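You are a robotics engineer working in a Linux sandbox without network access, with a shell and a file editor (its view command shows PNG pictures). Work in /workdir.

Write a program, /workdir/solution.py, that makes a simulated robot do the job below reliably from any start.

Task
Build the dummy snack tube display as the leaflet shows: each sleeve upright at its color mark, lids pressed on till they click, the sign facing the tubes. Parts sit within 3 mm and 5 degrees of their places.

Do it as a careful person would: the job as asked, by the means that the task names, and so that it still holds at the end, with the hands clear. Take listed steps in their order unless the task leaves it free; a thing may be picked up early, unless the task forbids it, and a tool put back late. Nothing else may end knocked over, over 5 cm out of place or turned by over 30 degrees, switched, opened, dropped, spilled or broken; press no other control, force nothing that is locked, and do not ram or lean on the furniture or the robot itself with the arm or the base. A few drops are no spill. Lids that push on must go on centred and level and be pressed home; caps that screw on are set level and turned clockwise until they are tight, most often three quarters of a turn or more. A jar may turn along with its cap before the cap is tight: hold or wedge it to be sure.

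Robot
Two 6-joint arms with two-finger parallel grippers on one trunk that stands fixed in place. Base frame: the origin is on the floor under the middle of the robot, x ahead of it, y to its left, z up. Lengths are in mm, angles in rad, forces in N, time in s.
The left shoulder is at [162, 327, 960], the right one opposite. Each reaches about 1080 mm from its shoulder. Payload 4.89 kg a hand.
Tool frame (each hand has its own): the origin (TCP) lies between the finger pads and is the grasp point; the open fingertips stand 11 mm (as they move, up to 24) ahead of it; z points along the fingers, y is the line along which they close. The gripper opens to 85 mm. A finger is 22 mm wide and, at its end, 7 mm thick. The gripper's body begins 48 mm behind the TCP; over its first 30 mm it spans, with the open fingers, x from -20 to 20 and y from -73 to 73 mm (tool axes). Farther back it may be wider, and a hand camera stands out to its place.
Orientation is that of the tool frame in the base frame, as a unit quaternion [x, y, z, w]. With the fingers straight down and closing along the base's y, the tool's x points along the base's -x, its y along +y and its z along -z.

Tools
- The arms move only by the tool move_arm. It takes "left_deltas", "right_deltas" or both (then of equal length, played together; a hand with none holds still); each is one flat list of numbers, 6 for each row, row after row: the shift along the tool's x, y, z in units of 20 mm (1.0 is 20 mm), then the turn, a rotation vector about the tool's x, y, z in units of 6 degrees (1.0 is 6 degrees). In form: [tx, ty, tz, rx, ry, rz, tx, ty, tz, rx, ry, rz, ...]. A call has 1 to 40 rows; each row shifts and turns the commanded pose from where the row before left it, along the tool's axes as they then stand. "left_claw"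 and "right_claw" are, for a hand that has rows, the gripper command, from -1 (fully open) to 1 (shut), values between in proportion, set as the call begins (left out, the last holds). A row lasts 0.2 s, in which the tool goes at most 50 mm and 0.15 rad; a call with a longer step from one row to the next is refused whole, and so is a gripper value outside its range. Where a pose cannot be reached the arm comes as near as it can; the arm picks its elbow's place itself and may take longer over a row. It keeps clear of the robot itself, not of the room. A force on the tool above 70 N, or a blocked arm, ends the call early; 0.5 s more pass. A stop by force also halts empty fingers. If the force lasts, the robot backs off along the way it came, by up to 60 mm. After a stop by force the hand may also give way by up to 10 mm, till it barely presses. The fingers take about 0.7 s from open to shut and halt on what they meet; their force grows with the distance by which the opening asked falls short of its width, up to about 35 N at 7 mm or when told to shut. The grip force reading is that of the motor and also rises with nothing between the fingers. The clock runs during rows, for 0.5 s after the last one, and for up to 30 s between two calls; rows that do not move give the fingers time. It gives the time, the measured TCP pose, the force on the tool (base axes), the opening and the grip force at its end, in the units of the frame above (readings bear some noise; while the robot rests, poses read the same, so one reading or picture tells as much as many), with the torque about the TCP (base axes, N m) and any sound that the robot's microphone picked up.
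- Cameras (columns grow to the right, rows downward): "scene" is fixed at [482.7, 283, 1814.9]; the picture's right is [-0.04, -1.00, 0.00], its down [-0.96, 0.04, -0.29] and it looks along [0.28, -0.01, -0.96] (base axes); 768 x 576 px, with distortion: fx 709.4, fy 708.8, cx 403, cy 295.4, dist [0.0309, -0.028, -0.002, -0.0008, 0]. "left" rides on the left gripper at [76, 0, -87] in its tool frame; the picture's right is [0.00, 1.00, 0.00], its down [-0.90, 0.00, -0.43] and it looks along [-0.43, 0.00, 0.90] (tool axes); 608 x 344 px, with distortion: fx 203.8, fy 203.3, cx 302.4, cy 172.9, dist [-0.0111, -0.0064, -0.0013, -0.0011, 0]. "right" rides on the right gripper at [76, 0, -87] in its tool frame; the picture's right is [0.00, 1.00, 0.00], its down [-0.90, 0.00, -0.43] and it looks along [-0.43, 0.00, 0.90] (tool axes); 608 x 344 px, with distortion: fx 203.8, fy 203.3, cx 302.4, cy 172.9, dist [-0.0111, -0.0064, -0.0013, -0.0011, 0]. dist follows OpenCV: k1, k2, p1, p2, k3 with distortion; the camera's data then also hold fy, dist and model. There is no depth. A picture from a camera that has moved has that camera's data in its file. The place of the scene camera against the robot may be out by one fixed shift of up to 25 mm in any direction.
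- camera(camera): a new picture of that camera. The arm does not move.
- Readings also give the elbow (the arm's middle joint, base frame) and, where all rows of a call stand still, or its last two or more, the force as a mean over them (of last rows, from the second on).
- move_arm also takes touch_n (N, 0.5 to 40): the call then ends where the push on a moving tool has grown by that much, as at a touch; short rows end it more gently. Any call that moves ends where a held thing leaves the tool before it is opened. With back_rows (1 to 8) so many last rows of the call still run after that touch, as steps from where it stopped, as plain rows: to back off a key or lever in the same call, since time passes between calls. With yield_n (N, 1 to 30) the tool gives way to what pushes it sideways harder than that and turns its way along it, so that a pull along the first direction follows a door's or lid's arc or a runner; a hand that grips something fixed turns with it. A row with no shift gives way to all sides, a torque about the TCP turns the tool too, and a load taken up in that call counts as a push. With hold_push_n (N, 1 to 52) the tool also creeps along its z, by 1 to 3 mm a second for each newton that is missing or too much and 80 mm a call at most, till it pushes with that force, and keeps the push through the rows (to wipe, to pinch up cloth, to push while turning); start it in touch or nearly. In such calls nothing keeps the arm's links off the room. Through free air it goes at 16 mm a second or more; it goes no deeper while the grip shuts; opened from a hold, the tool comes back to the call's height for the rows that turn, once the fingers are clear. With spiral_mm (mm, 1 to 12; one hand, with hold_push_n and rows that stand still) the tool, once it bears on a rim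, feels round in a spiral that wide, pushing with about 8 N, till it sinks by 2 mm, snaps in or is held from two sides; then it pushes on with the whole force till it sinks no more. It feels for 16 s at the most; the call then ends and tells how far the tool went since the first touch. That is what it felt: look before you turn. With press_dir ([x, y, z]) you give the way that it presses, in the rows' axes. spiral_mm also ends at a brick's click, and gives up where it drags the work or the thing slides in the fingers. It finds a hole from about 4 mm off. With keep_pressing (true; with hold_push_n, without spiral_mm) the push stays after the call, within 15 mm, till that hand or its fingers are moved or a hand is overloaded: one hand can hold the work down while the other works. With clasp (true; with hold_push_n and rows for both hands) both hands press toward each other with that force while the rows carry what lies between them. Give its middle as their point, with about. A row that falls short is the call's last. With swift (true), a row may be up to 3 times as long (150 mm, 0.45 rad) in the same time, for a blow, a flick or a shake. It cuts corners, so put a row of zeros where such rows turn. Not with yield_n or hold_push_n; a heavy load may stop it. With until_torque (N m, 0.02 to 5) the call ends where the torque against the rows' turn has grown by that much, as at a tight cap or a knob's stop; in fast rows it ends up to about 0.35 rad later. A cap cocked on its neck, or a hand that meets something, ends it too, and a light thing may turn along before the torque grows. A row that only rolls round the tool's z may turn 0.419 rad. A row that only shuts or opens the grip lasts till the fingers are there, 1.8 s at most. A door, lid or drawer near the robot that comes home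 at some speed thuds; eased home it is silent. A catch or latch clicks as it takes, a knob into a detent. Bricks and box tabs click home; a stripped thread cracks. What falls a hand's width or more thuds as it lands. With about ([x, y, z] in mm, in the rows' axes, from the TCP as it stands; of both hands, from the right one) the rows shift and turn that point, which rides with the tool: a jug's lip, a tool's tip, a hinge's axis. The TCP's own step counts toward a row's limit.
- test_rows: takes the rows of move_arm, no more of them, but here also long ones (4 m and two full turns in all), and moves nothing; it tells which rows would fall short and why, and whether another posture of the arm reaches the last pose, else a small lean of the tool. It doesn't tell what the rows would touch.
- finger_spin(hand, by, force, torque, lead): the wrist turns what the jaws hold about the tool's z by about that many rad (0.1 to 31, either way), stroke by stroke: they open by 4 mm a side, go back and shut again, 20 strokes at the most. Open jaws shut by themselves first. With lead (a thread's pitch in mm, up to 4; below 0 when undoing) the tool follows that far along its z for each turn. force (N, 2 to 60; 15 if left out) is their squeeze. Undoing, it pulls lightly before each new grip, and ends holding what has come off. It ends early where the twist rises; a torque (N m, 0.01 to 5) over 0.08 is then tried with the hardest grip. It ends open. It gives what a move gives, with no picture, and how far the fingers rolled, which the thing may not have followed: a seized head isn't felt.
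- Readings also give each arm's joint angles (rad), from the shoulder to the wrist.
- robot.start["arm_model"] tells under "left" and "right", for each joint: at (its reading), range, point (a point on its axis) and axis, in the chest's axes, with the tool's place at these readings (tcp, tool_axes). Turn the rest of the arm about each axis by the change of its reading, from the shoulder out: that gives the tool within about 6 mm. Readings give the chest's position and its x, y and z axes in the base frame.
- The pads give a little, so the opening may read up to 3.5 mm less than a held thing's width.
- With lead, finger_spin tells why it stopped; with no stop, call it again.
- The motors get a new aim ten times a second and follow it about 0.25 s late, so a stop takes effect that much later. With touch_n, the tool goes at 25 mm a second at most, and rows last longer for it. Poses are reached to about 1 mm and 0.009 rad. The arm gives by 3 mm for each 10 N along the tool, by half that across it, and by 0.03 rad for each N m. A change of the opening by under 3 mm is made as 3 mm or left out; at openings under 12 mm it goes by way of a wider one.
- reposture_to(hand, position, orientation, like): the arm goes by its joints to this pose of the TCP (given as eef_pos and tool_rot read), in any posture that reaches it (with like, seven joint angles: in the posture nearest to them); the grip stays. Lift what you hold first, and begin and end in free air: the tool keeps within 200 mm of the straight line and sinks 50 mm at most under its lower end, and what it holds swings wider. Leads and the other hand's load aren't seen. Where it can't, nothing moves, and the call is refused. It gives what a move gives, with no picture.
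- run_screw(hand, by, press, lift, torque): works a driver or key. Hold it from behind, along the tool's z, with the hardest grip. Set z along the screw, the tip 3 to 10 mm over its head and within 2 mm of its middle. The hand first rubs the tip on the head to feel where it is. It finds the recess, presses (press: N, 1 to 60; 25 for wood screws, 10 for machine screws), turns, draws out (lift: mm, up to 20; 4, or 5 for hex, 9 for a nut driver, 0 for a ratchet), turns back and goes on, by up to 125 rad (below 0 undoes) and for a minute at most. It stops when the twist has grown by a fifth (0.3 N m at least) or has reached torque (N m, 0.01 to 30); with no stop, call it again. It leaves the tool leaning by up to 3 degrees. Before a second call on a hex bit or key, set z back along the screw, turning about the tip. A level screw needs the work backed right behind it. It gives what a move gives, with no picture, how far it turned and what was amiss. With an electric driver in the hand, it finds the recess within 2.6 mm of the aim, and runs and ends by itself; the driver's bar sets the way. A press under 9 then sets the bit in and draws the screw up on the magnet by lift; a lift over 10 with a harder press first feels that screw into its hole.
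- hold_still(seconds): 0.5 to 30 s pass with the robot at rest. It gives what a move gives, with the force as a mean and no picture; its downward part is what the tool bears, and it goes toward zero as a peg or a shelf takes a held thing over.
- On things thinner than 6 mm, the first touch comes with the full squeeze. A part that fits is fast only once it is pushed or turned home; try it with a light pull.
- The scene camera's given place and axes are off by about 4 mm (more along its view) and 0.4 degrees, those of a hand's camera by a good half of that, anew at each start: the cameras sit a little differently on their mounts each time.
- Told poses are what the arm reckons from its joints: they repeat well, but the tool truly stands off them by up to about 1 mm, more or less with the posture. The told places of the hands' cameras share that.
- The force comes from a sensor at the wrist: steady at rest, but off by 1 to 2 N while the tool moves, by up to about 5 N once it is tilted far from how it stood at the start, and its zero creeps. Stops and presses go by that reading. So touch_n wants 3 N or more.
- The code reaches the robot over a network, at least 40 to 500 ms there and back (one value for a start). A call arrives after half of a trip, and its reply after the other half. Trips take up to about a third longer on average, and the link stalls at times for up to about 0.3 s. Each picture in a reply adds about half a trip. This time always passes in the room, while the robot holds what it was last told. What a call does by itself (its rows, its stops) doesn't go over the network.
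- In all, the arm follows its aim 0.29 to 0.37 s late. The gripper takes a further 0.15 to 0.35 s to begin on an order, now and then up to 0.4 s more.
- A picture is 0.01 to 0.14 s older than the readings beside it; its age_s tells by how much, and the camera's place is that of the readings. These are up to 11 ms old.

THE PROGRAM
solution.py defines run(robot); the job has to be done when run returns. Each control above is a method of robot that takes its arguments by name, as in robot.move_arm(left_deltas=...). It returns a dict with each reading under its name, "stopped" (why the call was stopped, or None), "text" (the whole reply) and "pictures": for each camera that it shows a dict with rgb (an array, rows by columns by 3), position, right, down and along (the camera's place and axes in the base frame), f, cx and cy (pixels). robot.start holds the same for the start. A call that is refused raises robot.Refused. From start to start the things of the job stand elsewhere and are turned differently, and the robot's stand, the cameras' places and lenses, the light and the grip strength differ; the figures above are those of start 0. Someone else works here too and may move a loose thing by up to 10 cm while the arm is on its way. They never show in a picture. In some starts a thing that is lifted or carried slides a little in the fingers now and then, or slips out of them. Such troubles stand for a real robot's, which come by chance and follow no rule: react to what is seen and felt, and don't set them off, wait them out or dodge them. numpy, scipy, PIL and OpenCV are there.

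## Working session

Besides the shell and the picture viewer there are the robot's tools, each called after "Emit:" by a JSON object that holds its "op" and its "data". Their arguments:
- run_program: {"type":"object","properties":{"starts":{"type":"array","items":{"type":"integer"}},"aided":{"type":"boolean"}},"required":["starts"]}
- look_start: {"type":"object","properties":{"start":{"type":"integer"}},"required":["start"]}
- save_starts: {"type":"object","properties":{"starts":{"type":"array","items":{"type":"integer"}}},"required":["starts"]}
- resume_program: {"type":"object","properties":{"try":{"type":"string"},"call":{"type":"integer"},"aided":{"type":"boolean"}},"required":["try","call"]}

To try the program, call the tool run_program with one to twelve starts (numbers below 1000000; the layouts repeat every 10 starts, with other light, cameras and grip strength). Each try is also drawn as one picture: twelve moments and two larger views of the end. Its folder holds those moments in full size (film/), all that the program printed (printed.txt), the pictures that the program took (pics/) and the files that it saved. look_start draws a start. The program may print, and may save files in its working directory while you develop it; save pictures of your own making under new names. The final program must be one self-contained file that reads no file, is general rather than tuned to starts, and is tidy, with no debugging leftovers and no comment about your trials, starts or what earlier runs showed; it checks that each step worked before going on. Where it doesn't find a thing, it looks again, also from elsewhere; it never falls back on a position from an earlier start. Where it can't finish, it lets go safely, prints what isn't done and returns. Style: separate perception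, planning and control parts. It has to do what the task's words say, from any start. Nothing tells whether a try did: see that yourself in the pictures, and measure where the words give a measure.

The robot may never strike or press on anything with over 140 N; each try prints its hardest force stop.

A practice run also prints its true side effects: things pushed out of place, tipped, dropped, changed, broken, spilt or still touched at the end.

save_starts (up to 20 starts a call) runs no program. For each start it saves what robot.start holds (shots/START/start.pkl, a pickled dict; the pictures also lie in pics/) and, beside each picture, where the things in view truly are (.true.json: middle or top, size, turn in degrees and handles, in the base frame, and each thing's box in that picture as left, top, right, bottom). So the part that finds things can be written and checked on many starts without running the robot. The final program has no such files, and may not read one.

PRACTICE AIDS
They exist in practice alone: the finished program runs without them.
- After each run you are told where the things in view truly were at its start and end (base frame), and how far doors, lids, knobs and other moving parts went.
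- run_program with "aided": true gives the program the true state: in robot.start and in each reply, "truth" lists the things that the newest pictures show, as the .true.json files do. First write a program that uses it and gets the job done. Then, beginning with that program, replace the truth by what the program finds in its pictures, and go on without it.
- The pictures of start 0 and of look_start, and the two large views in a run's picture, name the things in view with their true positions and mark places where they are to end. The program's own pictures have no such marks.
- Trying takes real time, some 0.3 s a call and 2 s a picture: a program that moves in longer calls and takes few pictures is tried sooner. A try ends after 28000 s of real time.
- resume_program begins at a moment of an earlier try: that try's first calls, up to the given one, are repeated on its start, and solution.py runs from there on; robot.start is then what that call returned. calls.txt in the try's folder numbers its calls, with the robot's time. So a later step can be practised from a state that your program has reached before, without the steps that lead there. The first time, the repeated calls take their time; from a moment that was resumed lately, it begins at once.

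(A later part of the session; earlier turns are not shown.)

```bash
cd /workdir/dev; cat p1_world.py
```

```text
def small_motion(values):
    return Frame(np.array(values[:3], float), turn(values[3:6]))


def refit(sightings, frame, pivot, spread, reaches=(4.0, 2.5, 1.5, 1.5)):
    """Fits a thing's frame to its edges. Returns the frame and the fit.

    The spread tells how far it may shift along and turn about the pivot's axes, and the glow.
    """
    free = np.flatnonzero(spread)

    def placed(values):
        full = np.zeros(7)
        full[free] = values
        return pivot @ small_motion(full) @ pivot.inverse() @ frame, full[6]

    def model(values):
        moved, glow = placed(values)
        return [(sighting.view.frame.inverse() @ moved, glow) for sighting in sightings]

    fit = adjust(sightings, model, np.array(spread, float)[free], reaches)
    return placed(fit.values)[0], fit


def rate(view, kind, frame, depth):
    """How well a thing with this frame suits the picture, and the share of its outline that is in sight.

    Seen at a slant, a weight's top mirrors the table, so its colour tells nothing.
    """
    edges, share = edge_scores(view, kind, frame.p[None], frame.R, depth)
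    if kind == "weight" and 0 < unit(frame.to_local(view.frame.p))[2] < 0.55:
        return edges[0], share[0]
    return edges[0] * math.sqrt(color_scores(view, kind, frame.p[None], frame.R, depth, glare=True)[0]), share[0]


def facing_pixels(view, frame, points, normals, depth, least_cosine=0.08):
    """The pixels of those of a thing's points that are in sight and face the camera."""
    local = view.frame.to_local(frame.to_world(points))
    facing = (unit(frame.to_local(view.frame.p) - points) * normals).sum(-1) > least_cosine
    return view.lens(local[view.unhidden(local, depth) & facing])


def color_counts(view, frame, points, normals, depth):
    """How many of those show each of the sleeves' colours."""
    pixels = facing_pixels(view, frame, points, normals, depth)
    return np.array([view.at(view.colors[name], pixels).sum() for name in COLORS], float)


def side_colors(view, sleeve, depth, heights=(20, 35, 50, 65, 75)):
    normals = np.array([heading(angle) for angle in np.arange(36) * np.pi / 18 for _ in heights])
    points = SHAPES["sleeve"].radius * normals + np.outer(np.tile(heights, 36), UP)
    return color_counts(view, sleeve.frame, points, normals, depth)


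def end_evidence(view, part, depth):
    """How clearly a picture shows that a part lies this way round, not end for end; 1 or -1 is clear.

    A sleeve has a silver band round its foot, a core has a dark bore in its foot.
    """
    top, evidence = SHAPES[part.kind].height, 0.0
    if part.kind == "sleeve":
        at_top, at_foot = (side_colors(view, part, depth, heights).max()
                           for heights in ((top - 2.5, top - 4), (2.5, 4)))
        evidence = (at_top - at_foot) / 30
    ring = np.array([heading(angle) for angle in np.arange(12) * np.pi / 6])
    for z, side in ((0.0, -1), (top, 1)) if part.kind == "core" else ():
        middle, rim = (view.at(view.rgb, facing_pixels(view, part.frame, radius * ring + z * UP, side * UP, depth, 0.2))
                       for radius in (CORE_BORE - 6, CORE_BORE + 6))
        if min(len(middle), len(rim)) > 8:
            evidence += side * math.tanh((middle.mean() / (rim.mean() + 1) - 0.86) / 0.1)
    return evidence


FOUND = 0.6         # the least score of a thing that is found anew
FAINT = 0.35        # the same, where nothing better is found
STILL_THERE = 0.42  # the least score of a thing that is seen where it is expected
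PART_HEIGHT = 86.0  # no part stands taller on the table


class World:
    """What is known of the table, kept up to date from the pictures."""

    def __init__(self):
        self.table_z = NOMINAL_TABLE_Z
        self.cameras = {"scene": Calibration(30.0), "left": Calibration(2.5), "right": Calibration(2.5)}
        self.stand = self.leaflet = self.rest = self.sign = None
        self.stand_home = None          # the stand's frame as measured from many sides
        self.marks = None               # the colour at each pocket
        self.loose = []                 # the parts that are not yet in the display
        self.stacks = ([], [], [])      # the parts at each pocket, from the bottom up
        self.held = self.holder = self.grip = None      # a thing, the hand's name, its frame in the tool's
        self.last_seen = None           # the place of the thing that was last missed
        self.fell_from = 0.0            # the height of its top over the table
        self.ruled_out = []             # (kind, place) of what looked like a part and was none
        self.misses = []                # where the fingers have found no part since they last held one
        self.trodden = []               # places on which things have stood: the table spans them

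    def things(self, without=()):
        every = [self.stand, self.leaflet, self.rest, self.sign, *self.loose, *itertools.chain(*self.stacks)]
        return [thing for thing in every if thing and thing is not self.held and thing not in without]

    def lacking(self, kind):
        """How many parts of a kind are unaccounted for."""
        return 3 - sum(thing.kind == kind for thing in itertools.chain(self.loose, *self.stacks))

    def is_complete(self):
        return self.stand and self.sign and not any(self.lacking(kind) for kind in SHAPES)

    def headroom(self):
        """The height over the table below which there may be something that is not where it is thought to be."""
        if not (self.sign and self.sign.sure):
            return SIGN_HEIGHT + 40
        if self.marks is None or self.is_complete() and all(part.sure for part in self.loose):
            return PART_HEIGHT + 18
        return max(PART_HEIGHT + STAND_HEIGHT, self.fell_from) + 15

    def open_pockets(self, kind):
        """Those at which a part of this kind comes next."""
        return [index for index, stack in enumerate(self.stacks) if len(stack) == list(SHAPES).index(kind)]

    def pocket(self, index):
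        """The middle of a pocket's floor."""
        return self.stand.frame.to_world([POCKET_X[index], POCKET_Y, STAND_HEIGHT - POCKET_DEPTH])

    def seat(self, index, kind):
        """Where the foot of the next part at a pocket belongs: centred on the part that is there."""
        stack = self.stacks[index]
        middle = stack[-1].frame.p if stack else self.pocket(index)
        return np.r_[middle[:2], self.pocket(index)[2] + SHAPES[kind].seat]

    def slot(self):
        """The frame of the sign once it is home."""
        return self.stand.frame @ Frame(np.array([0.0, SLOT_Y, STAND_HEIGHT - SLOT_DEPTH]))

    def ground(self, step, near=None, within=750.0):
        """A grid of points on the table's plane, or on the stand where that is."""
        if self.stand is None:
            return grid(np.arange(350, 1200, step), np.arange(-1150, 1150, step), [self.table_z])
        offsets = grid(*[np.arange(-within, within, step)] * 2, [0])
        return self.ground_under((self.stand.frame.p if near is None else near)
                                 + offsets[np.linalg.norm(offsets, axis=1) < within])

    def outside(self, place):
        """How far a place is outside of the span of those on which things have stood."""
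        hull = cv2.convexHull(np.array(self.trodden)[:, :2].astype(np.float32))
        return -cv2.pointPolygonTest(hull, (place[0], place[1]), True)

    def work_area(self, step, rim=0.0):
        """A grid of points on the table within that span, and within a rim round it."""
        places = np.array([place for place in self.ground(step) if self.outside(place) <= rim])
        return places * [1, 1, 0] + self.table_z * UP

    def ground_under(self, points, inset=0.0):
        """The points of the table, or of the stand's top, under these."""
        below = points * [1, 1, 0] + self.table_z * UP
        return below + np.multiply.outer(self.stand.distance(below + STAND_HEIGHT / 2 * UP) < -inset, STAND_HEIGHT * UP)

    def is_near_stand(self, place):
        return self.stand.distance(np.r_[place[:2], self.table_z]) < 60

    def stands_free(self, part):
        """Whether a part stands upright on the table."""
        return part.frame.tilt < 0.01 and abs(part.frame.p[2] - self.table_z) < 1.5

    def move_stand(self, frame):
        """The parts in the display go along."""
        change, signs = frame @ self.stand.frame.inverse(), [self.sign] * bool(self.sign and self.sign_is_in_slot())
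        for thing in [self.stand, *itertools.chain(*self.stacks), *signs]:
            thing.frame = change @ thing.frame

    def take_up(self, thing, holder, grip):
        self.held, self.holder, self.grip, self.misses = thing, holder, grip, []

    def let_go(self):
        """Takes note that the held thing is out of the fingers, and returns it."""
        thing = self.held
        self.held = self.holder = self.grip = None
        return thing

    def doubt(self, thing):
        """Takes note that a thing may have been moved, or have fallen from where it was."""
        thing.sure, self.last_seen = False, thing.centre
        self.fell_from = thing.surface()[:, 2].max() - self.table_z

    def rule_out(self, part):
        """Takes note that a part is not where it was thought to be, and so is unaccounted for."""
        self.loose.remove(part)
        self.ruled_out.append((part.kind, part.centre))

    def stack(self, part, index):
        part.sure = True
        self.loose.remove(part)
        self.stacks[index].append(part)

    def unstack(self, index):
        self.loose.append(self.stacks[index].pop())
        self.doubt(self.loose[-1])

    # ---- finding what is not known

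    def survey(self, view, least=FOUND):
        """Looks for all that is unaccounted for."""
        if self.stand is None:
            self.stand = self._find_one(view, "stand", self.ground(8.0))
            if self.stand is None:
                return
        if self.leaflet is None:
            self.leaflet = self._find_one(view, "leaflet", self.ground(12.0, within=600.0), LEAFLET_LEAN)
        if self.rest is None and self.sign is None:
            ground = self.ground(7.0)
            self.rest = self._find_one(view, "rest", ground[ground[:, 2] < self.table_z + 1], least=0.55)
            self.sign = self.rest and Thing("sign", self.rest.frame.shifted(REST_FLOOR * UP), self.rest.error)
        self._find_parts(view, least)

    def _find_one(self, view, kind, ground, tilt=0.0, least=0.65):
        found = find(view, kind, ground, view.depth_of(self.things()), tilt, 3)
        return Thing(kind, found[0][1], view.error(found[0][1].p)) if found and found[0][0] > least else None

    def _benefit(self, place):
        """A poorer likeness will do near where a part was missed. Far from all things, it takes a better one."""
        if self.last_seen is None:
            return 0.0
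        return 0.2 if math.dist(place[:2], self.last_seen[:2]) < 200 else -0.3 * (self.outside(place) > 230)

    def _find_parts(self, view, least):
        """Once the work has begun, what is found wants a closer look.

        A part that was missed may have fallen over, or onto the stand.
        """
        begun, depth, ground = self.marks is not None, view.depth_of(self.things()), self.ground(4.0)
        fallen = begun and (self.last_seen is not None or least < FOUND)
        ground = ground[(view.error(ground) < view.calibration.slack + 4.5) & (fallen | (ground[:, 2] <= self.table_z))]
        found = [(score + self._benefit(frame.p), Thing(kind, frame, view.error(frame.p) + 1, not begun))
                 for kind in SHAPES if self.lacking(kind) for tilt in (0.0,) + fallen * FALLEN_TILTS[kind]
                 for score, frame in find(view, kind, ground, depth, tilt, self.lacking(kind) + 4)]
        for score, part in sorted(found, key=lambda pair: -pair[0]):
            crowded = any(thing.distance(part.centre) < 6 for thing in self.things())
            ruled_out = any(kind == part.kind and math.dist(place, part.centre) < 40 for kind, place in self.ruled_out)
            if score < least or not self.lacking(part.kind) or crowded or ruled_out:
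                continue
            self.measure(view, part)
            if not begun:
                self.trodden.append(part.frame.p)
            elif part.color and part.color in [thing.color for thing in self.things()]:
                continue
            self.loose.append(part)

    def locate(self, part, views):
        """Finds how a doubted part lies, near where it was. If it is not there, it is unaccounted for."""
        kind, shape = part.kind, SHAPES[part.kind]
        stacked = [other for other in itertools.chain(*self.stacks) if other.kind != kind]
        depths = [view.depth_of(self.things([part, *stacked])) for view in views]
        tries = []
        for rough in self._rough_frames(part, views, depths):
            for frame in (rough, rough @ upside_down(shape.height))[:1 + (shape.height > 40)]:
                guess = Thing(kind, frame, 1.0)
                guess.frame = refit([Sighting(view, kind, depth) for view, depth in zip(views, depths)], frame,
                                    Frame(guess.centre, frame.R), [3, 3, 3, 0.1, 0.1, 0, 0.3], (3.0, 2.0, 1.5, 1.5))[0]
                tries.append((self._credit(guess, views, depths), guess))
        score, guess = max(tries, key=lambda pair: pair[0])
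        if score < STILL_THERE:
            self.rule_out(part)
            return False
        part.error, part.sure, part.votes = 1.0, True, guess.votes
        self.ruled_out.clear()
        for index in self.open_pockets(kind):
            if self.is_seated(guess, index):
                part.frame = Frame(np.r_[guess.frame.p[:2], self.seat(index, kind)[2]])
                self.stack(part, index)
                return True
        part.frame = self._settled(guess, views, depths)
        return True

    def check_ends(self, part, views):
        """Turns a part's frame end for end if the views show it so. Tells whether they are clear about that."""
        evidence = sum(end_evidence(view, part, view.depth_of(self.things([part]))) for view in views)
        if evidence < 0:
            part.frame = part.frame @ upside_down(SHAPES[part.kind].height)
        return abs(evidence) > 0.6

    def is_seated(self, part, index):
        """Whether a part is home at a pocket. A weight on the pocket's rim is only a little higher, at one side."""
        off = part.frame.p - self.seat(index, part.kind)
        highest = off[2] + SHAPES[part.kind].radius * math.sin(part.frame.tilt)
        return (part.upright and np.linalg.norm(off) < 3.5 and (part.kind != "weight" or highest < 2.6)
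                and (part.kind != "sleeve" or part.color == self.marks[index]))

    def _rough_frames(self, part, views, depths):
        """Frames that suit the views: bred from ways to rest, to be seated or to lean, and from any pose at all."""
        kind, ground = part.kind, self.ground(4.0, part.centre, 135.0)
< truncated lines 293-329 >
...nimum(np.arange(len(scores)) + 0.5, 1))
        if guess.frame.tilt > 0.2:
            score = (scores[shares > 0.6] + 0.15).min(initial=score)
        ends = math.tanh(sum(end_evidence(view, guess, depth) for view, depth in zip(views, depths)))
        missed = any(math.dist(place, guess.frame.p) < 8 for place in self.misses)
        return score + 0.15 * ends + 0.2 * (seated and guess.kind == "sleeve") - 0.2 * missed

    def _settled(self, part, views, depths):
        """A part's frame, set right on the ground if the views agree with that."""
        kind, frame = part.kind, Frame(part.frame.p, axes_along(part.frame.R[:, 2]))
        for tilt in (0.0, np.pi / 2, np.pi):
            rested = Thing(kind, resting(kind, self.ground_under(part.centre), frame.yaw, tilt))
            askew, gap = abs(frame.tilt - tilt), np.linalg.norm(rested.centre - part.centre)
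            if askew < 0.15 and gap < 7:
                rested.frame = refit([Sighting(view, kind, depth) for view, depth in zip(views, depths)], rested.frame,
                                     Frame(rested.centre), [4, 4, 0, 0, 0, 0.1 * math.sin(tilt), 0.3])[0]
                poorer = self._credit(part, views, depths) - self._credit(rested, views, depths)
                if poorer < 0.05 or askew < 0.07 and gap < 2.5:
                    return rested.frame
        return frame

    # ---- following what is known

    def measure(self, view, part, least_share=0.45):
        """Fits a resting part anew. Tells whether it is there, or None if too little of it is in sight."""
        depth, error = view.depth_of(self.things([part])), view.error(part.frame.p)
        if rate(view, part.kind, part.frame, depth)[1] < least_share:
            return None
        slack = 1.5 * max(min(part.error, 5.0), min(error, 5.0)) + 1
        reach = np.clip(slack * view.focal[0] / np.linalg.norm(part.centre - view.frame.p), 3, 7)
        frame, fit = refit([Sighting(view, part.kind, depth)], part.frame, Frame(part.centre),
                           [slack, slack, 0, 0, 0, 0 if part.upright else 0.1, 0.3], (reach, 2.5, 1.5, 1.5))
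        score, share = rate(view, part.kind, frame, depth)
        if score < STILL_THERE and (fit.match < 0.55 or error > 1.5):
            return False if share > 0.75 and score < 0.25 and fit.match < 0.45 else None
        if error <= part.error + 0.3 or np.linalg.norm(frame.p - part.frame.p) > slack:
            part.frame, part.error = frame, error
        if part.kind == "sleeve":
            part.votes = part.votes + side_colors(view, part, depth)
        return True

    def review(self, view):
        """Checks the loose parts that are well in sight, doubting those that are gone. Returns those seen."""
        seen = []
        for part in self.loose:
            near = part is not self.held and part.sure and view.error(part.frame.p) < view.calibration.slack + 4
            there = self.measure(view, part) if near else None
            if there:
                seen.append(part)
            elif there is False:
                self.doubt(part)
        return seen

    def _fit_stand(self, views, rough, slack, also):
        sightings = [Sighting(view, "stand", view.depth_of(self.things() + also)) for view in views]
        return refit(sightings, rough, rough, slack + [0.3], (6.0, 3.0, 2.0, 1.5, 1.5))

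    def _from_home(self, frame):
        """How far the stand's corners are from their home, if it has this frame."""
        return np.abs(Thing("stand", frame).surface() - Thing("stand", self.stand_home).surface()).max()

    def measure_stand(self, view, part):
        """Fits the stand anew in the close view of a hand that brings a part. Tells whether it is near its home."""
        frame, fit = self._fit_stand([view], self.stand_home, [1.2, 1.2, 0.5, 0, 0, 0.005], [part])
        if fit.count > 25 and fit.match > (0.45 if self._from_home(frame) < 2 else 0.7):
            self.move_stand(frame)
        return fit.count <= 25 or fit.match > 0.45

    def locate_stand(self, views):
        """Finds the stand near where it was, in views of the whole of it. Tells whether it is seen.

        It keeps its home unless it is clearly elsewhere.
        """
        before, home, held, tries = self.stand.frame, self.stand_home, [self.held] * bool(self.held), []
        places = grid(*[np.arange(-130, 131, 8.0)] * 2, [0]) + before.p
        found = [pair for view in views for pair in find(view, "stand", places, view.depth_of(self.things()), 0.0, 2)]
        for rough in [before] + [frame for _, frame in found]:
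            self.move_stand(rough)
            frame, fit = self._fit_stand(views, rough, [3, 3, 0.5 if home else 4, 0, 0, 0.02], held)
            tries.append((fit.match * (fit.count > 40), frame))
        match, frame = max(tries, key=lambda pair: pair[0])
        if match <= 0.7 or home and self._from_home(frame) < 1.5 * (1 + views[0].calibration.slack):
            frame = home or before
        self.move_stand(frame)
        self.stand_home = home and frame
        return match > 0.7

    def register(self, view, slack):
        """Corrects the place of a view's camera by the stand. Tells whether that is seen well enough."""
        rough, depth = view.frame, view.depth_of(self.things() + [self.held] * bool(self.held))
        fit = adjust([Sighting(view, "stand", depth)],
                     lambda values: [((rough @ small_motion(values)).inverse() @ self.stand.frame, values[6])],
                     [slack] * 3 + [0.005] * 3 + [0.3], (4.0, 3.0, 2.0, 1.5))
        if fit.match > 0.45:
            view.frame = rough @ small_motion(fit.values)
        return fit.match > 0.45

    def calibrate_hand(self, name, views):
        """Fits the true place of a hand's camera to several views of the stand; the first time also the stand's."""
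        stand, first = self.stand.frame, self.stand_home is None
        sightings = [Sighting(view, "stand", view.depth_of(self.things())) for view in views]

        def placed(values):
            return Frame(stand.p + values[:3], turn_z(values[3]) @ stand.R)

        def model(values):
            frame, correction = placed(values), small_motion(values[4:10])
            return [((view.told @ correction @ small_motion(own)).inverse() @ frame, own[6])
                    for view, own in zip(views, values[10:].reshape(-1, 7))]

        of_stand = [6, 6, 6, 0.03] if first else [0.01, 0.01, 0.01, 0.0001]
        of_camera, of_view = [3, 3, 3, 0.006, 0.006, 0.006], [0.2, 0.2, 0.2, 0.0007, 0.0007, 0.0007, 0.4]
        fit = adjust(sightings, model, of_stand + of_camera + of_view * len(views), (9.0, 6.0, 3.0, 2.0, 1.5, 1.5))
        if fit.match < (0.87 if first else 0.75):
            return False
        self.cameras[name] = Calibration(0.0 if first else 1.0, small_motion(fit.values[4:10]))
        self.move_stand(placed(fit.values))
        self.stand_home, self.table_z = self.stand.frame, self.stand.frame.p[2]
        for view in views:
            view.frame, view.calibration = view.told @ self.cameras[name].correction, self.cameras[name]
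        return True

    def align_scene(self, view, stand_as_seen):
        """Corrects the scene camera, and all that it has found, by the stand's true place."""
        shift = self.stand.frame.p - stand_as_seen
        for thing in self.things([self.stand]):
            thing.frame, thing.error = thing.frame.shifted(shift), 4.0
        rough = view.frame = view.frame.shifted(shift)
        self.register(view, 15.0)
        self.cameras["scene"] = view.calibration = Calibration(2.0, view.told.inverse() @ view.frame)
        for thing, tilt in [(self.leaflet, LEAFLET_LEAN), (self.rest, 0.0)] + [(part, 0.0) for part in self.loose]:
            if thing:
                ray = rough.to_local(thing.centre) @ view.frame.R.T
                place = view.frame.p + ray * (thing.centre[2] - view.frame.p[2]) / ray[2]
                thing.frame = resting(thing.kind, np.r_[place[:2], self.table_z], thing.frame.yaw, tilt)
        if self.rest:
            self.sign.frame = self.rest.frame.shifted(REST_FLOOR * UP)
        self.trodden = [thing.frame.p for thing in self.things()]

    def read_marks(self, views):
        counts = np.zeros((3, len(COLORS)))
        for view in views:
            depth = view.depth_of(self.things())
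            for index, x in enumerate(POCKET_X):
                points = grid(x + np.linspace(-20, 20, 5), MARK_Y + np.array([-2, 2]), [STAND_HEIGHT])
                counts[index] += color_counts(view, self.stand.frame, points, UP, depth)
        order = max(itertools.permutations(range(3)), key=lambda order: counts[range(3), order].sum())
        if (counts[range(3), order] > 5).sum() >= 2:
            self.marks = [COLORS[index] for index in order]
        return self.marks

    def measure_held(self, view, tool):
        """Sees whether the held part has slid or turned between the pads, and how. Tells whether it is seen.

        A slide is believed only if it suits the picture clearly better, a turn the more so, above all a lid's.
        """
        kind, before, depth = self.held.kind, tool @ self.grip, view.depth_of([])
        pads, slack = tool @ Frame(np.array([0.0, 0.0, 8.0])), np.array([2, 0.3, 2, 0.004, 0.025, 0])

        def fitted(frame, shares, doubt):
            sighting = Sighting(view, kind, depth, self.stand, aloft=True)
            frame, fit = refit([sighting], frame, pads, [*slack * shares, 0.3], (2.5, 2.0, 1.5, 1.5))
            return fit.match - doubt - (1.2 if kind == "lid" else 0.3) * angle_between(frame, before), fit.match, frame

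        def slid(angle):
            tipped = before.turned(angle * tool.R[:, 1], pads.p)
            places = tipped.p + grid(np.arange(-15, 16, 1.5), [0], np.arange(-12, 25, 1.5)) @ tool.R.T
            return Frame(places[edge_scores(view, kind, places, tipped.R, depth, aloft=True)[0].argmax()], tipped.R)

        tries = [unmoved := fitted(before, [0.2, 1, 0.2, 1, 0.15, 1], 0.0)]
        if unmoved[1] < 0.8:
            tries += [fitted(frame, [1, 1, 1, 1, 0.1, 1], 0.05) for frame in (before, slid(0.0))]
            tries += [fitted(slid(angle), 1, 0.1) for angle in np.radians(np.arange(-33, 34, 3))]
        _, match, frame = best = max(tries, key=lambda fit: fit[0])
        if match > 0.28 and best is not unmoved:
            self.grip = tool.inverse() @ frame
        self.held.frame = tool @ self.grip
        return match > 0.28

    def measure_held_sign(self, view, tool):
        """The same for the sign. Held off its middle, it is much more likely to turn than to slide."""
        before, pads = tool @ self.grip, tool @ Frame(PAD)
        sighting = Sighting(view, "sign", view.depth_of(self.things()), self.stand, aloft=True)
        slides = ([way * before.R[:, 0] for way in (0, -8, -4, 4, 8)]
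                  + [way * before.R[:, 2] for way in np.arange(8, -SIGN_SAG, -4) if way])

        def fitted(angle, slide):
            frame, fit = refit([sighting], before.turned(angle * tool.R[:, 1], pads.p).shifted(slide), pads,
                               [0.7, 0.8, 0.7, 0.003, 0.015 if angle else 0.004, 0.003, 0.3], (2.5, 2.0, 1.5, 1.5))
            doubt = 0.08 * bool(angle) + 0.3 * abs(angle) + 0.17 * slide.any()
            return fit.match * (fit.count > 40) - doubt, frame

        tries = [fitted(angle, slide) for angle in np.radians(np.arange(-15, 16, 1.5)) for slide in slides]
        score, frame = max(tries, key=lambda fit: fit[0])
        if score > max(fitted(0.0, slides[0])[0], 0.25):
            self.grip = between_pads(tool.inverse() @ frame)
        self.held.frame = tool @ self.grip

    def measure_placed(self, view, part, index):
        """Fits a part that has just been let go at a pocket. Tells whether it is seen in its place.

        Glare may wash out most of a weight's edges against the white stand.
        """
        depth = view.depth_of([thing for thing in self.things([part])
                               if np.linalg.norm((thing.frame.p - part.frame.p)[:2]) > 20])
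        slack, least = (0.4, 0.15) if part.kind == "weight" else (1.5, 0.3)
        frame, fit = refit([Sighting(view, part.kind, depth)], part.frame, Frame(part.centre),
                           [slack, slack, slack / 2, 0, 0, 0, 0.3], (3.5, 2.0, 1.5, 1.5))
        part.frame = frame
        return (min(edge_scores(view, part.kind, frame.p[None], frame.R, depth)[0][0], fit.match) > least
                and np.linalg.norm(frame.p - self.pocket(index) - SHAPES[part.kind].seat * UP) < 4.0)

    def measure_sign(self, views):
        """Fits the upright sign to some views, turning its frame round if it faces the other way."""
        sign = self.sign
        depths = [view.depth_of(self.things([sign])) for view in views]
        points = grid(np.linspace(-85, 85, 8), [0], np.linspace(30, 170, 6))
        redness = 0.0
        for view, depth, side in [(*pair, side) for pair in zip(views, depths) for side in (-1, 1)]:
            pixels = facing_pixels(view, sign.frame, points, np.array([0, side, 0]), depth, 0.2)
            redness -= side * (view.at(view.colors["red"], pixels).sum() - 0.25 * len(pixels))
        frame = sign.frame if redness >= 0 else sign.frame @ standing(0, 0, 0, np.pi)
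        sightings = [Sighting(view, "sign", depth, self.stand) for view, depth in zip(views, depths)]
        slack = sign.error + 2
        reaches = (12.0, 8.0, 5.0, 3.0, 2.0, 1.5) if slack > 4 else (4.0, 2.5, 1.5)
        tries = [refit(sightings, frame.turned(lean * frame.R[:, 0], frame.p), frame,
                       [slack, slack, slack / 4, 0.04, slack / 400, slack / 150, 0], reaches)
                 for lean in (0.0, 0.018, -0.018, 0.036, -0.036, 0.054, -0.054)]
        frame, fit = max(tries, key=lambda pair: pair[1].match)
        if abs(redness) < 4 or fit.match < 0.35 or fit.count < 60:
            return False
        sign.frame, sign.error, sign.sure = frame, 1.0, True
        return True

    def sign_is_gone(self, view):
        """Whether a view shows that the sign is no longer where it was measured."""
        sighting, frame = Sighting(view, "sign", view.depth_of(self.things([self.sign])), self.stand), self.sign.frame
        fit = refit([sighting], frame, frame, [1.5, 1.5, 0.5, 0.005, 0.002, 0.005, 0.3], (4.0, 2.0, 1.5))[1]
        return fit.count > 30 and fit.match < 0.42

    def sign_height(self, corner):
        """How high a point of the sign is over the stand's top."""
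        return self.slot().to_local(self.sign.frame.to_world(corner))[2] - SLOT_DEPTH

    def sign_is_in_slot(self):
        ends = np.array([[-SIGN_HALF, 0, 0], [SIGN_HALF, 0, 0]])
        return (np.abs(self.slot().to_local(self.sign.frame.to_world(ends)) - ends) < (4.5, 5.0, 6.0)).all()

    def sign_lean(self):
        """How far the middle of the sign in its slot is off toward the stand's back."""
        return self.slot().to_local(self.sign.frame.to_world(SIGN_HEIGHT * UP))[1] / 2
```

```bash
cd /workdir/dev; cat p1_see.py
```

```text
# ======================================================================================
# Perception
# ======================================================================================

ANY_TINT = (0.0, 0.0, 0.0)
BRIGHT = (0.58, 0.58, 0.58)
DARK = (-0.58, -0.58, -0.58)
YELLOW = (0.55, 0.55, -0.63)
WARM = (0.71, 0.0, -0.71)
PINK = (0.71, -0.71, 0.0)
HUES = {"yellow": (42, 72, 0.18), "wood": (16, 54, 0.24), "green": (85, 170, 0.3), "pink": (300, 358, 0.3),
        "blue": (198, 245, 0.35)}     # from, to (degrees) and the least saturation
SLIVER = 0.015      # the angle under which a face's two edges run together


def camera_frame(picture):
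    axes = np.array([picture["right"], picture["down"], picture["along"]], float).T
    return Frame(np.array(picture["position"], float), Rotation.from_matrix(axes).as_matrix())


@dataclass
class Calibration:
    """A camera's true frame in the told one, and by how much what it shows may still be out."""
    slack: float
    correction: Frame = ORIGIN


class View:
    """One picture with its camera."""

    def __init__(self, picture, calibration):
        self.told, self.calibration = camera_frame(picture), calibration
        self.frame = self.told @ calibration.correction
        self.focal = np.array([picture["f"], picture.get("fy", picture["f"])], float)
        self.middle = np.array([picture["cx"], picture["cy"]], float)
        self.dist = np.array(picture.get("dist", np.zeros(5)), float)
        self.rgb = cv2.GaussianBlur(np.asarray(picture["rgb"], np.float32), (0, 0), 0.6)
        self.size = np.array(self.rgb.shape[1::-1])
        self.robot_depth = np.full(self.rgb.shape[:2], np.inf, np.float32)

    @cached_property
    def colors(self):
        """For each name of a colour, the pixels that have it."""
        hue, saturation, value = cv2.split(cv2.cvtColor(self.rgb / 255, cv2.COLOR_RGB2HSV))
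        grey = saturation < 0.3
        dull = value[grey & (value > 0.1) & (value < 0.62) & np.isinf(self.robot_depth)]
        table = np.median(dull) if dull.size else 0.4
        found = {name: (hue > low) & (hue < high) & (saturation > least) & (value > 0.12)
                 for name, (low, high, least) in HUES.items()}
        glaring = value > 0.92
        found["wood"] &= (hue < 42) | (glaring & (saturation < 0.5))
        found["yellow"] &= (saturation > 0.5) | (value > 0.75)
        wood, white = found["wood"], grey & (value > 1.5 * table)
        red = self.rgb[..., 0] > 1.19 * self.rgb[..., 1]
        bore = (wood & (value < 1.6 * table)) | (value < 0.5 * table)
        found.update({"grey": grey, "pale": grey & (value > 1.05 * table), "white": white, "table": grey & ~white,
                      "lit wood": wood & (value > table), "no wood": ~wood, "glare": grey & (value > 0.97),
                      "tube": np.logical_or.reduce([found[name] for name in COLORS] + [bore]),
                      "red": red, "print": red | found["yellow"] | wood})
        return found

    @cached_property
    def grain(self):
        """How clearly the picture changes along one direction, as the cosine and sine of twice its angle."""
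        dx, dy = (cv2.Sobel(self.rgb, cv2.CV_32F, *order) / 8 for order in ((1, 0), (0, 1)))
        xx, yy, xy = (cv2.GaussianBlur(product.sum(-1), (0, 0), 0.8) for product in (dx * dx, dy * dy, dx * dy))
        return np.stack([xx - yy, 2 * xy], -1) / (xx + yy + 10.0 ** 2)[..., None]

    def lens(self, local):
        """Pixels of points given in the camera's frame."""
        flat = local[..., :2] / np.maximum(local[..., 2:], 5.0)
        x, y = flat[..., 0], flat[..., 1]
        k1, k2, p1, p2, k3 = self.dist
        r2 = np.minimum(x * x + y * y, 4.0)
        gain = 1 + r2 * (k1 + r2 * (k2 + r2 * k3))
        near = r2 < 4.0
        bent = np.stack([x * gain + near * (2 * p1 * x * y + p2 * (r2 + 2 * x * x)),
                         y * gain + near * (p1 * (r2 + 2 * y * y) + 2 * p2 * x * y)], -1)
        return bent * self.focal + self.middle

    def pixels(self, points):
        return self.lens(self.frame.to_local(points))

    def error(self, places):
        """How well this picture tells the place of what stands there."""
        rays = self.frame.p - places
        return self.calibration.slack + 0.7 * (rays ** 2).sum(-1) / (self.focal[0] * np.maximum(rays[..., 2], 10))

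    def inside(self, pixels, margin=2):
        return ((pixels >= margin) & (pixels <= self.size - 1 - margin)).all(-1)

    def at(self, image, pixels):
        """An image's values at the nearest pixels."""
        whole = np.clip(np.rint(pixels), 0, self.size - 1).astype(int)
        return image[whole[..., 1], whole[..., 0]]

    def _cover(self, depth, points, distance):
        local = self.frame.to_local(points)
        local = local[local[:, 2] > 10]
        if len(local) >= 3:
            hull = cv2.convexHull(np.rint(np.clip(self.lens(local), -4000, 4000)).astype(np.int32))
            x, y, w, h = cv2.boundingRect(hull)
            window = depth[max(y, 0):max(y + h, 0), max(x, 0):max(x + w, 0)]
            if window.size:
                mask = np.zeros(window.shape, np.uint8)
                cv2.fillConvexPoly(mask, hull - (max(x, 0), max(y, 0)), 1)
                window[(mask > 0) & (window > distance)] = distance

    def mask_robot(self, balls):
        """Marks what the robot hides, given as balls (x, y, z, radius)."""
        angles = np.arange(10) * np.pi / 5
        for *centre, radius in balls:
            ray = centre - self.frame.p
            if np.linalg.norm(ray) > radius + 10:
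                side = unit(np.cross(ray, self.frame.R[:, 0]))
                ring = np.outer(np.cos(angles), side) + np.outer(np.sin(angles), unit(np.cross(ray, side)))
                self._cover(self.robot_depth, centre + 1.08 * radius * ring, np.linalg.norm(ray) - radius - 80)

    def depth_of(self, things):
        """For each pixel, how far away the robot or the nearest of these things is."""
        depth = self.robot_depth.copy()
        for thing in things:
            if thing.kind != "stand":
                self._cover(depth, thing.surface(), np.linalg.norm(thing.centre - self.frame.p))
        return cv2.erode(depth, np.ones((5, 5), np.uint8))

    def unhidden(self, local, depth):
        pixels = self.lens(local)
        return (self.inside(pixels) & (local[..., 2] > 20)
                & (np.linalg.norm(local, axis=-1) < self.at(depth, pixels)))

    def find_edges(self, pixels, normals, tints, reach):
        """Looks along each normal for an edge whose inner side has more of the tint.

        Returns the edges' offsets in pixels, their strengths and how much brighter their inner sides are.
        """
        steps = np.arange(-math.ceil(2 * reach) - 2, math.ceil(2 * reach) + 3) / 2
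        along = normals[:, ::-1] * [1, -1]
        profile = 0.0
        for aside in (-1.0, 0.0, 1.0):
            samples = (pixels + aside * along)[:, None] + steps[:, None] * normals[:, None]
            profile = profile + cv2.remap(self.rgb, samples.astype(np.float32), None, cv2.INTER_CUBIC,
                                          borderMode=cv2.BORDER_REPLICATE) / 3
        fall = profile[:, :-2] - profile[:, 2:]
        contrast = np.linalg.norm(fall, axis=-1)
        tinted = np.maximum(np.einsum("nsc,nc->ns", fall, tints) - 1.0, 0)
        strength = np.where(tints.any(1)[:, None], np.sqrt(tinted * contrast), contrast)
        before, here, after = strength[:, :-2], strength[:, 1:-1], strength[:, 2:]
        places = steps[2:-2]
        merit = np.where((here >= before) & (here > after) & (here > 4),
                         np.sqrt(np.abs(here)) * np.exp(-(places / reach) ** 2), 0)
        rows, best = np.arange(len(pixels)), merit.argmax(1)
        a, b, c = before[rows, best], here[rows, best], after[rows, best]
        offsets = places[best] + 0.25 * np.clip((c - a) / np.maximum(2 * b - a - c, 1e-6), -1, 1)
        return offsets, np.where(merit[rows, best] > 0, b, 0.0), fall[rows, best + 1].mean(-1)


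@dataclass
class Outline:
    """Points on a thing's edges in its own frame, each with the edge's direction, the way out
    of the thing, the tint of its inner side and whether it is in sight."""
    points: np.ndarray
    tangents: np.ndarray
    outward: np.ndarray
    tints: np.ndarray
    in_sight: np.ndarray

    @staticmethod
    def joined(pieces):
        """Each piece is a tuple of the five fields, broadcast to (eyes, points)."""
        columns = [[np.broadcast_to(value, piece[4].shape + (3,)) for value in piece[:4]] + [piece[4]]
                   for piece in pieces]
        return Outline(*(np.concatenate(column, axis=1) for column in zip(*columns)))

    def first(self, keep):
        """The kept points of the first eye."""
        return Outline(*(value[0][keep] for value in vars(self).values()))


def ring_edge(eyes, count, radius, z, upper, lower, tint, crease=None, below=None):
    """A round edge between two faces, whose normals rise by the given degrees.

    The tint holds where the edge is a contour. Where both faces are in sight, the edge is left
    out unless its upper side's tint is given as the crease, and the face below is no mere sliver.
    """
    angles = (np.arange(count) + 0.5) * 2 * np.pi / count
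    radial = np.stack([np.cos(angles), np.sin(angles), 0 * angles], 1)
    points = radius * radial + z * UP
    rays = eyes[:, None] - points

    def normal(degrees):
        return math.cos(math.radians(degrees)) * radial + math.sin(math.radians(degrees)) * UP

    over, under = (rays * normal(upper)).sum(-1), (rays * normal(lower)).sum(-1)
    both, in_sight = (over > 0) & (under > 0), (over > 0) != (under > 0)
    if crease:
        in_sight |= both & (under * (below or 1e3) > SLIVER * (rays ** 2).sum(-1))
    middle = (upper + lower) / 2
    return (points, np.cross(UP, radial), np.where(both[..., None], normal(middle - 90), normal(middle)),
            np.where(both[..., None], crease or tint, tint), in_sight)


def side_edges(eyes, count, radius, low, high, tint):
    """The two lines along which a cylinder's side turns away from the eye."""
    distance = np.hypot(eyes[:, 0], eyes[:, 1])
    spread = np.arccos(np.clip(radius / np.maximum(distance, 1e-6), 0, 1))
    angles = np.arctan2(eyes[:, 1], eyes[:, 0])[:, None] + spread[:, None] * np.repeat([-1, 1], count)
    radial = np.stack([np.cos(angles), np.sin(angles), 0 * angles], -1)
    heights = np.tile(low + (high - low) * (np.arange(count) + 0.5) / count, 2)
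    in_sight = np.broadcast_to((distance > 1.3 * radius)[:, None], angles.shape)
    return radius * radial + heights[:, None] * UP, UP, radial, tint, in_sight


def line_edge(eyes, spacing, a, b, outward, tint, face=UP, unless=None):
    """A straight edge of a face. It is left out where the face across it (unless) shows as a sliver."""
    a, b, face = np.array(a, float), np.array(b, float), np.array(face, float)
    count = max(1, round((np.linalg.norm(b - a) - 4) / spacing))
    points = (a + b) / 2 + np.outer((np.arange(count) + 0.5) / count - 0.5, b - a - 4 * unit(b - a))
    rays = eyes[:, None] - points
    in_sight = unit(rays) @ face > 0.08
    if unless:
        width = (rays @ np.array(outward, float)) * unless / (rays ** 2).sum(-1)
        in_sight &= (width < 0) | (width > SLIVER)
    return points, unit(b - a), np.array(outward, float), tint, in_sight


def rectangle_edges(eyes, spacing, middle, half, z, tint, sides=(0, 1, 2, 3), unless=None):
    corners = [(middle[0] + sx * half[0], middle[1] + sy * half[1], z)
               for sx, sy in ((-1, -1), (1, -1), (1, 1), (-1, 1), (-1, -1))]
    outward = [(0, -1, 0), (1, 0, 0), (0, 1, 0), (-1, 0, 0)]
    return [line_edge(eyes, spacing, corners[i], corners[i + 1], outward[i], tint, unless=unless) for i in sides]


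def face_edges(eyes, spacing, kind, side, tint, stripe=0.0):
    """The edges of a card's front (side -1) or back below a stripe along its top, the bottom one first."""
    width, thickness, height = np.array(BOXES[kind]) - stripe * UP
    corners = [(x * width / 2, side * thickness / 2, z * height)
               for x, z in ((-1, 0), (1, 0), (1, 1), (-1, 1), (-1, 0))]
    outward = [(0, 0, -1), (1, 0, 0), (0, 0, 1), (-1, 0, 0)]
    return [line_edge(eyes, spacing, a, b, out, tint, (0, side, 0)) for a, b, out in zip(corners, corners[1:], outward)]


def unless_behind(eyes, piece, radius, low, high):
    """An edge without those points that a cylinder about the axis hides."""
    points = piece[0]
    rays = eyes[:, None] - points
    shares = [np.maximum((z - points[..., 2]) / (rays[..., 2] + 1e-6), 0) for z in (low, high)]
    enters, leaves = np.minimum(*shares), np.maximum(*shares)
    nearest = np.clip(-(points * rays)[..., :2].sum(-1) / ((rays[..., :2] ** 2).sum(-1) + 1e-6), enters, leaves)
    passes = np.linalg.norm((points + nearest[..., None] * rays)[..., :2], axis=-1) < radius
    return piece[:4] + (piece[4] & ~(passes & (leaves > 0)),)


def round_edges(kind, eyes, n, aloft):
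    """The sides of weights and lids mirror what is below, so other edges show when they are aloft."""
    radius, top = SHAPES[kind].radius, SHAPES[kind].height
    if kind == "weight":
        knob = [ring_edge(eyes, n if aloft else n // 2, KNOB_TOP_RADIUS, top, 90, 40, ANY_TINT, ANY_TINT),
                side_edges(eyes, n // 16, KNOB_RADIUS, DISC_HEIGHT, top - 3, ANY_TINT)]
        rim = ring_edge(eyes, n, radius, DISC_HEIGHT, 90, 0, ANY_TINT, ANY_TINT)
        pieces = [unless_behind(eyes, piece, radius, 0.0, DISC_HEIGHT) for piece in knob]
        pieces += [unless_behind(eyes, rim, KNOB_RADIUS, DISC_HEIGHT, top),
                   ring_edge(eyes, n, radius, 0.0, -18 if aloft else -90, -90, ANY_TINT, ANY_TINT)]
    elif kind == "core":
        pieces = [ring_edge(eyes, n, CORE_TOP_RADIUS, top, 90, 30, WARM, ANY_TINT),
                  ring_edge(eyes, n, radius, top - CORE_TAPER, 30, 0, WARM, BRIGHT, top),
                  ring_edge(eyes, n, radius, 0.0, 0, -90, WARM),
                  ring_edge(eyes, n // 2, CORE_BORE, 0.0, -90, -90, BRIGHT, BRIGHT),
                  side_edges(eyes, n // 4, radius, 0.0, top - CORE_TAPER, WARM)]
    elif kind == "sleeve":
        pieces = [ring_edge(eyes, n, radius, top, 90, 0, ANY_TINT, ANY_TINT),
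                  ring_edge(eyes, n, SLEEVE_BORE, top, 90, 90, DARK, DARK),
                  ring_edge(eyes, n, radius - 0.8, SLEEVE_BAND, 0, 0, DARK, DARK, top),
                  side_edges(eyes, n // 4, radius, SLEEVE_BAND, top, ANY_TINT)]
    else:
        pieces = [ring_edge(eyes, n, radius, top, 90, 0, YELLOW, *((ANY_TINT,) if aloft else (BRIGHT, top))),
                  ring_edge(eyes, n, radius, 0.0, -12 if aloft else 0, -90, YELLOW),
                  side_edges(eyes, n // 16, radius, 0.0, top, YELLOW)]
    return pieces


def sign_edges(eyes, spacing):
    """Seen edge-on, the sign shows its top and an end as strips that may be darker than what is behind."""
    edge_on, half = np.abs(unit(eyes)[:, 1:2]) < 0.04, BOXES["sign"][1] / 2
    tint = np.where(edge_on[..., None], ANY_TINT, BRIGHT)
    pieces = face_edges(eyes, spacing, "sign", -1, PINK, SIGN_STRIPE) + face_edges(eyes, spacing, "sign", 1, ANY_TINT)
    pieces += rectangle_edges(eyes, spacing, (0, 0), (SIGN_HALF, half), SIGN_HEIGHT, tint, (0, 2))
    for x, y in itertools.product((-1, 1), (-1, 1)):
        foot = np.array([x * SIGN_HALF, y * half, 0])
        end = line_edge(eyes, 2 * spacing, foot, foot + SIGN_HEIGHT * UP, (0, y, 0), ANY_TINT, (x, 0, 0))
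        pieces.append(end[:4] + (end[4] & edge_on,))
    return pieces


def straight_edges(kind, eyes, spacing):
    if kind == "stand":
        pieces = rectangle_edges(eyes, spacing, (0, 0), STAND_HALF, STAND_HEIGHT, BRIGHT, unless=STAND_HEIGHT)
        pieces += rectangle_edges(eyes, spacing, (0, SLOT_Y), SLOT_HALF, STAND_HEIGHT, DARK)
        for x in POCKET_X:
            pieces += rectangle_edges(eyes, spacing, (x, MARK_Y), MARK_HALF, STAND_HEIGHT, DARK, (1, 2, 3))
    elif kind == "leaflet":
        pieces = face_edges(eyes, 3 * spacing, kind, -1, BRIGHT)
    elif kind == "sign":
        pieces = sign_edges(eyes, spacing)
    else:       # the rest, with the sign in it
        pieces = rectangle_edges(eyes, spacing, (0, 0), REST_HALF, REST_HEIGHT, WARM)
        pieces = [piece[:4] + (piece[4] & (piece[0][:, 1] * eyes[:, 1:2] > -3000),) for piece in pieces]
        for side in (-1, 1):
            pieces += [(piece[0] + REST_FLOOR * UP,) + piece[1:4] + (piece[4] | (np.abs(unit(eyes)[:, 1:2]) < 0.1),)
                       for piece in face_edges(eyes, 2 * spacing, "sign", side, ANY_TINT)[1:]]
    return pieces


def outline(kind, eyes, density=1.0, aloft=False):
    """The edges of a kind of thing, as seen from each of some places in its own frame."""
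    if kind in SHAPES:
        return Outline.joined(round_edges(kind, eyes, round(64 * density), aloft))
    return Outline.joined(straight_edges(kind, eyes, 3.0 / density))


class Sighting:
    """The edges of one thing in one view, found near where they are expected, but for those that are in a socket."""

    def __init__(self, view, kind, depth, socket=None, aloft=False):
        self.view, self.kind, self.depth, self.socket, self.aloft = view, kind, depth, socket, aloft

    def search(self, pose, reach):
        """The pose is the thing's frame in the camera's."""
        edges = outline(self.kind, pose.inverse().p[None], aloft=self.aloft)
        local = pose.to_world(edges.points[0])
        sunk = self.socket is not None and self.socket.distance(self.view.frame.to_world(local)) < 1
        edges = edges.first(edges.in_sight[0] & self.view.unhidden(local, self.depth) & np.logical_not(sunk))
        self.points = edges.points
        pixels = self.view.lens(pose.to_world(edges.points))
        normals = unit(self.view.lens(pose.to_world(edges.points + 0.2 * edges.tangents)) - pixels)[:, ::-1] * [1, -1]
        out = self.view.lens(pose.to_world(edges.points + 0.2 * edges.outward)) - pixels
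        self.normals = normals * np.where((normals * out).sum(1) < 0, -1, 1)[:, None]
        offsets = strengths = brighter = np.zeros(0)
        if len(pixels):
            offsets, strengths, brighter = self.view.find_edges(pixels, self.normals, edges.tints, reach)
        self.glow = np.tanh(brighter / 30)
        self.found = pixels + offsets[:, None] * self.normals
        self.trust = strengths ** 2 / (strengths ** 2 + 12.0 ** 2)

    def errors(self, pose, glow=0.0):
        """In pixels along the normals. Bright things look wider by the glow."""
        return ((self.view.lens(pose.to_world(self.points)) - self.found) * self.normals).sum(1) + glow * self.glow


@dataclass
class Fit:
    values: np.ndarray
    match: float            # the share of the edges in sight that were found where they belong
    count: int


def adjust(sightings, model, spread, reaches):
    """Fits values, each near zero within its spread, so that the edges meet those in the pictures.

    For the values, the model gives each sighting's (pose, glow).
    """
    spread = np.array(spread, float)
    values = np.zeros(len(spread))

    def errors(at):
        return np.concatenate([s.errors(*placed) for s, placed in zip(sightings, model(at))])

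    for reach in reaches:
        for sighting, (pose, _) in zip(sightings, model(values)):
            sighting.search(pose, reach)
        trust, error = np.concatenate([s.trust for s in sightings]), errors(values)
        slopes = np.stack([(errors(values + 0.01 * step) - error) * 100 for step in np.diag(spread)], 1)
        move = np.zeros(len(spread))
        for scale in np.array([0.6, 0.4, 0.3, 0.3]) * reach:
            weights = 1.5 * trust / (1 + ((error + slopes @ move) / scale) ** 2) ** 2
            information = slopes.T @ (weights[:, None] * slopes) + np.eye(len(spread))
            move = -np.linalg.solve(information, slopes.T @ (weights * error) + values / spread)
        values = values + move * spread
    match = (trust * (np.abs(errors(values)) < 0.8)).sum() / max(len(trust), 1)
    return Fit(values, match, len(trust))


@dataclass
class Probe:
    """Points of a thing, in its own frame, that show a colour, if they are seen from their side."""
    points: np.ndarray
    color: str
    facing: tuple = (0, 0, 0)
    least_cosine: float = -1.0


def probes(kind):
    if kind == "stand":
        around = np.r_[grid((-152, 152), (-40, 0, 40), [12]), grid((-110, -40, 40, 110), (-77, 77), [12])]
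        return [Probe(grid((-128, -44, 44, 128), (-38, 0, 32), [STAND_HEIGHT]), "white"), Probe(around, "table")]
    if kind == "leaflet":
        row = np.linspace(-198, 198, 9)
        return [Probe(np.r_[grid(row, [0], [12]), grid((-200, 200), [0], (60, 110, 160, 210))], "white"),
                Probe(np.r_[grid(row, [-10], [-12]), grid((-224, 224), [0], (10, 40))], "table")]
    if kind == "rest":
        around = np.r_[grid((-74, 74), (-20, 20), [12]), grid((-45, 0, 45), (-44, 44), [12])]
        halves = [Probe(grid((-52, -18, 18, 52), [18 * side], [REST_HEIGHT]), "wood", (0, side, 0), -0.03)
                  for side in (-1, 1)]
        return halves + [Probe(around, "no wood"),
                         Probe(grid((-88, 0, 88), [0], (35, 100, 170)), "print", (0, -1, 0), 0.15),
                         Probe(grid((-88, 0, 88), [0], (35, 100, 170)), "grey", (0, 1, 0), 0.15)]
    radius, top = SHAPES[kind].radius, SHAPES[kind].height
    ring = 0.7 * radius * np.array([heading(angle) for angle in np.arange(6) * np.pi / 3])
    if kind == "weight":
        return [Probe(ring + DISC_HEIGHT * UP, "pale")]
    color = {"core": "lit wood", "sleeve": "tube", "lid": "yellow"}[kind]
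    return [Probe(np.r_[ring + (top - 3) * UP, ring + 0.4 * top * UP], color)]


def color_scores(view, kind, places, axes, depth, glare=False):
    """For each place, how well the picture's colours suit a thing that stands there.

    The axes hold for all places, or there are some for each. With glare, washed-out pixels suit too.
    """
    scores = np.ones(len(places))
    for probe in probes(kind):
        local = view.frame.to_local(places[:, None] + probe.points @ np.swapaxes(axes, -1, -2))
        seen, pixels = view.unhidden(local, depth), view.lens(local)
        suits = view.at(view.colors[probe.color], pixels) | (glare and view.at(view.colors["glare"], pixels))
        share = (suits & seen).sum(1) / np.maximum(seen.sum(1), 0.6 * len(probe.points))
        facing = (unit(view.frame.p - places) * (axes @ probe.facing)).sum(-1) > probe.least_cosine
        scores *= np.where(facing, share, 1.0)
    return scores


def edge_scores(view, kind, places, axes, depth, aloft=False):
    """The same for the directions of the picture's edges. Also gives the share of the outline in sight."""
    scores, shares = [], []
    for some in np.array_split(np.arange(len(places)), len(places) // 1500 + 1):
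        own = axes if axes.ndim == 2 else axes[some]
        edges = outline(kind, ((view.frame.p - places[some])[:, None] @ own)[:, 0], 0.4, aloft)
        to_camera = np.swapaxes(own, -1, -2) @ view.frame.R
        local = view.frame.to_local(places[some])[:, None] + edges.points @ to_camera
        pixels = view.lens(local)
        x, y = np.moveaxis(unit(view.lens(local + 0.3 * edges.tangents @ to_camera) - pixels), -1, 0)
        seen = edges.in_sight & view.unhidden(local, depth)
        grain = view.at(view.grain, pixels)
        agreement = ((y * y - x * x) * grain[..., 0] - 2 * x * y * grain[..., 1]) * seen
        count = np.maximum(edges.in_sight.sum(1), 1)
        scores.append(agreement.sum(1) / np.maximum(seen.sum(1), 0.6 * count))
        shares.append(seen.sum(1) / count)
    return np.concatenate(scores), np.concatenate(shares)


def find(view, kind, ground, depth, tilt=0.0, count=4):
    """The likeliest frames of a kind of thing that rests on some of the ground's points, with their scores."""
    is_round = kind in SHAPES
    step = {"leaflet": 0.04, "stand": 0.07, "rest": 0.1}.get(kind, 0.17)
    yaws = [0.0] if is_round and abs(math.sin(tilt)) < 0.1 else np.arange(0, 2 * np.pi, step)
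    pixels = view.pixels(ground + Thing(kind, resting(kind, np.zeros(3), 0.0, tilt)).centre)
    nearby = cv2.blur(view.colors[probes(kind)[0].color].astype(np.float32), (21, 21))
    ground = ground[view.inside(pixels, -20) & (view.at(nearby, pixels) > 0.1)]
    tries = []
    for yaw in yaws:
        origin = resting(kind, np.zeros(3), yaw, tilt)
        colors = color_scores(view, kind, ground + origin.p, origin.R, depth)
        likely = colors > 0.35
        edges = edge_scores(view, kind, ground[likely] + origin.p, origin.R, depth)[0]
        tries.append(np.c_[colors[likely] * (0.2 + edges), ground[likely], np.full(len(edges), yaw)])
    tries = np.vstack(tries)
    found = []
    while len(tries) and len(found) < count:
        best = tries[tries[:, 0].argmax()]
        tries = tries[np.linalg.norm(tries[:, 1:3] - best[1:3], axis=1) > (30 if is_round else 70)]
        found.append(climb(view, kind, best[1:4], best[4], tilt, depth, len(yaws) > 1 and step))
    return sorted(found, key=lambda pair: -pair[0])


def climb(view, kind, place, yaw, tilt, depth, yaw_step):
    """Betters a rough place and yaw on ever finer grids. Returns (score, frame)."""
    turns = (0, np.pi) if kind in ("stand", "rest") else (0,)
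    for size in (4.0, 2.0, 1.0) if kind not in SHAPES else (1.5, 0.7):
        places, tries = place + grid(*[np.arange(-3, 4) * size] * 2, [0]), []
        for angle in yaw + np.add.outer(turns, np.arange(-3, 4) * yaw_step * size / 8 if yaw_step else [0]).ravel():
            origin = resting(kind, np.zeros(3), angle, tilt)
            scores = (edge_scores(view, kind, places + origin.p, origin.R, depth)[0]
                      * np.sqrt(color_scores(view, kind, places + origin.p, origin.R, depth)))
            tries.append((scores.max(), scores.argmax(), angle))
        score, index, yaw = max(tries)
        place = places[index]
    return score, resting(kind, place, yaw, tilt)


def swarm(views, depths, kind, centres, directions):
    """Breeds guesses at a round part's middle and axis toward what suits several views. Returns its best frame."""
    random, half = np.random.default_rng(0), SHAPES[kind].height / 2
    for scatter in (9.0, 7.0, 5.0, 4.0, 3.0, 2.0, 1.5, 1.0, 0.0):
        axes = axes_along(directions)
        places = centres - half * axes[..., 2]
        colors = sum(color_scores(view, kind, places, axes, depth) for view, depth in zip(views, depths))
        likely = np.argsort(-colors)[:3000]
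        edges = sum(edge_scores(view, kind, places[likely], axes[likely], depth)[0]
                    for view, depth in zip(views, depths))
        best = likely[np.argsort(-np.sqrt(colors[likely]) * (0.25 + edges / len(views)))[:35]]
        parents = np.resize(best, 700)
        noise = random.normal(0, scatter, (700, 6)) * random.random((700, 1)) * (np.arange(700) >= len(best))[:, None]
        centres, directions = centres[parents] + noise[:, :3], axes[parents, :, 2] + noise[:, 3:] / 30
    return Frame(places[best[0]], axes[best[0]])
```

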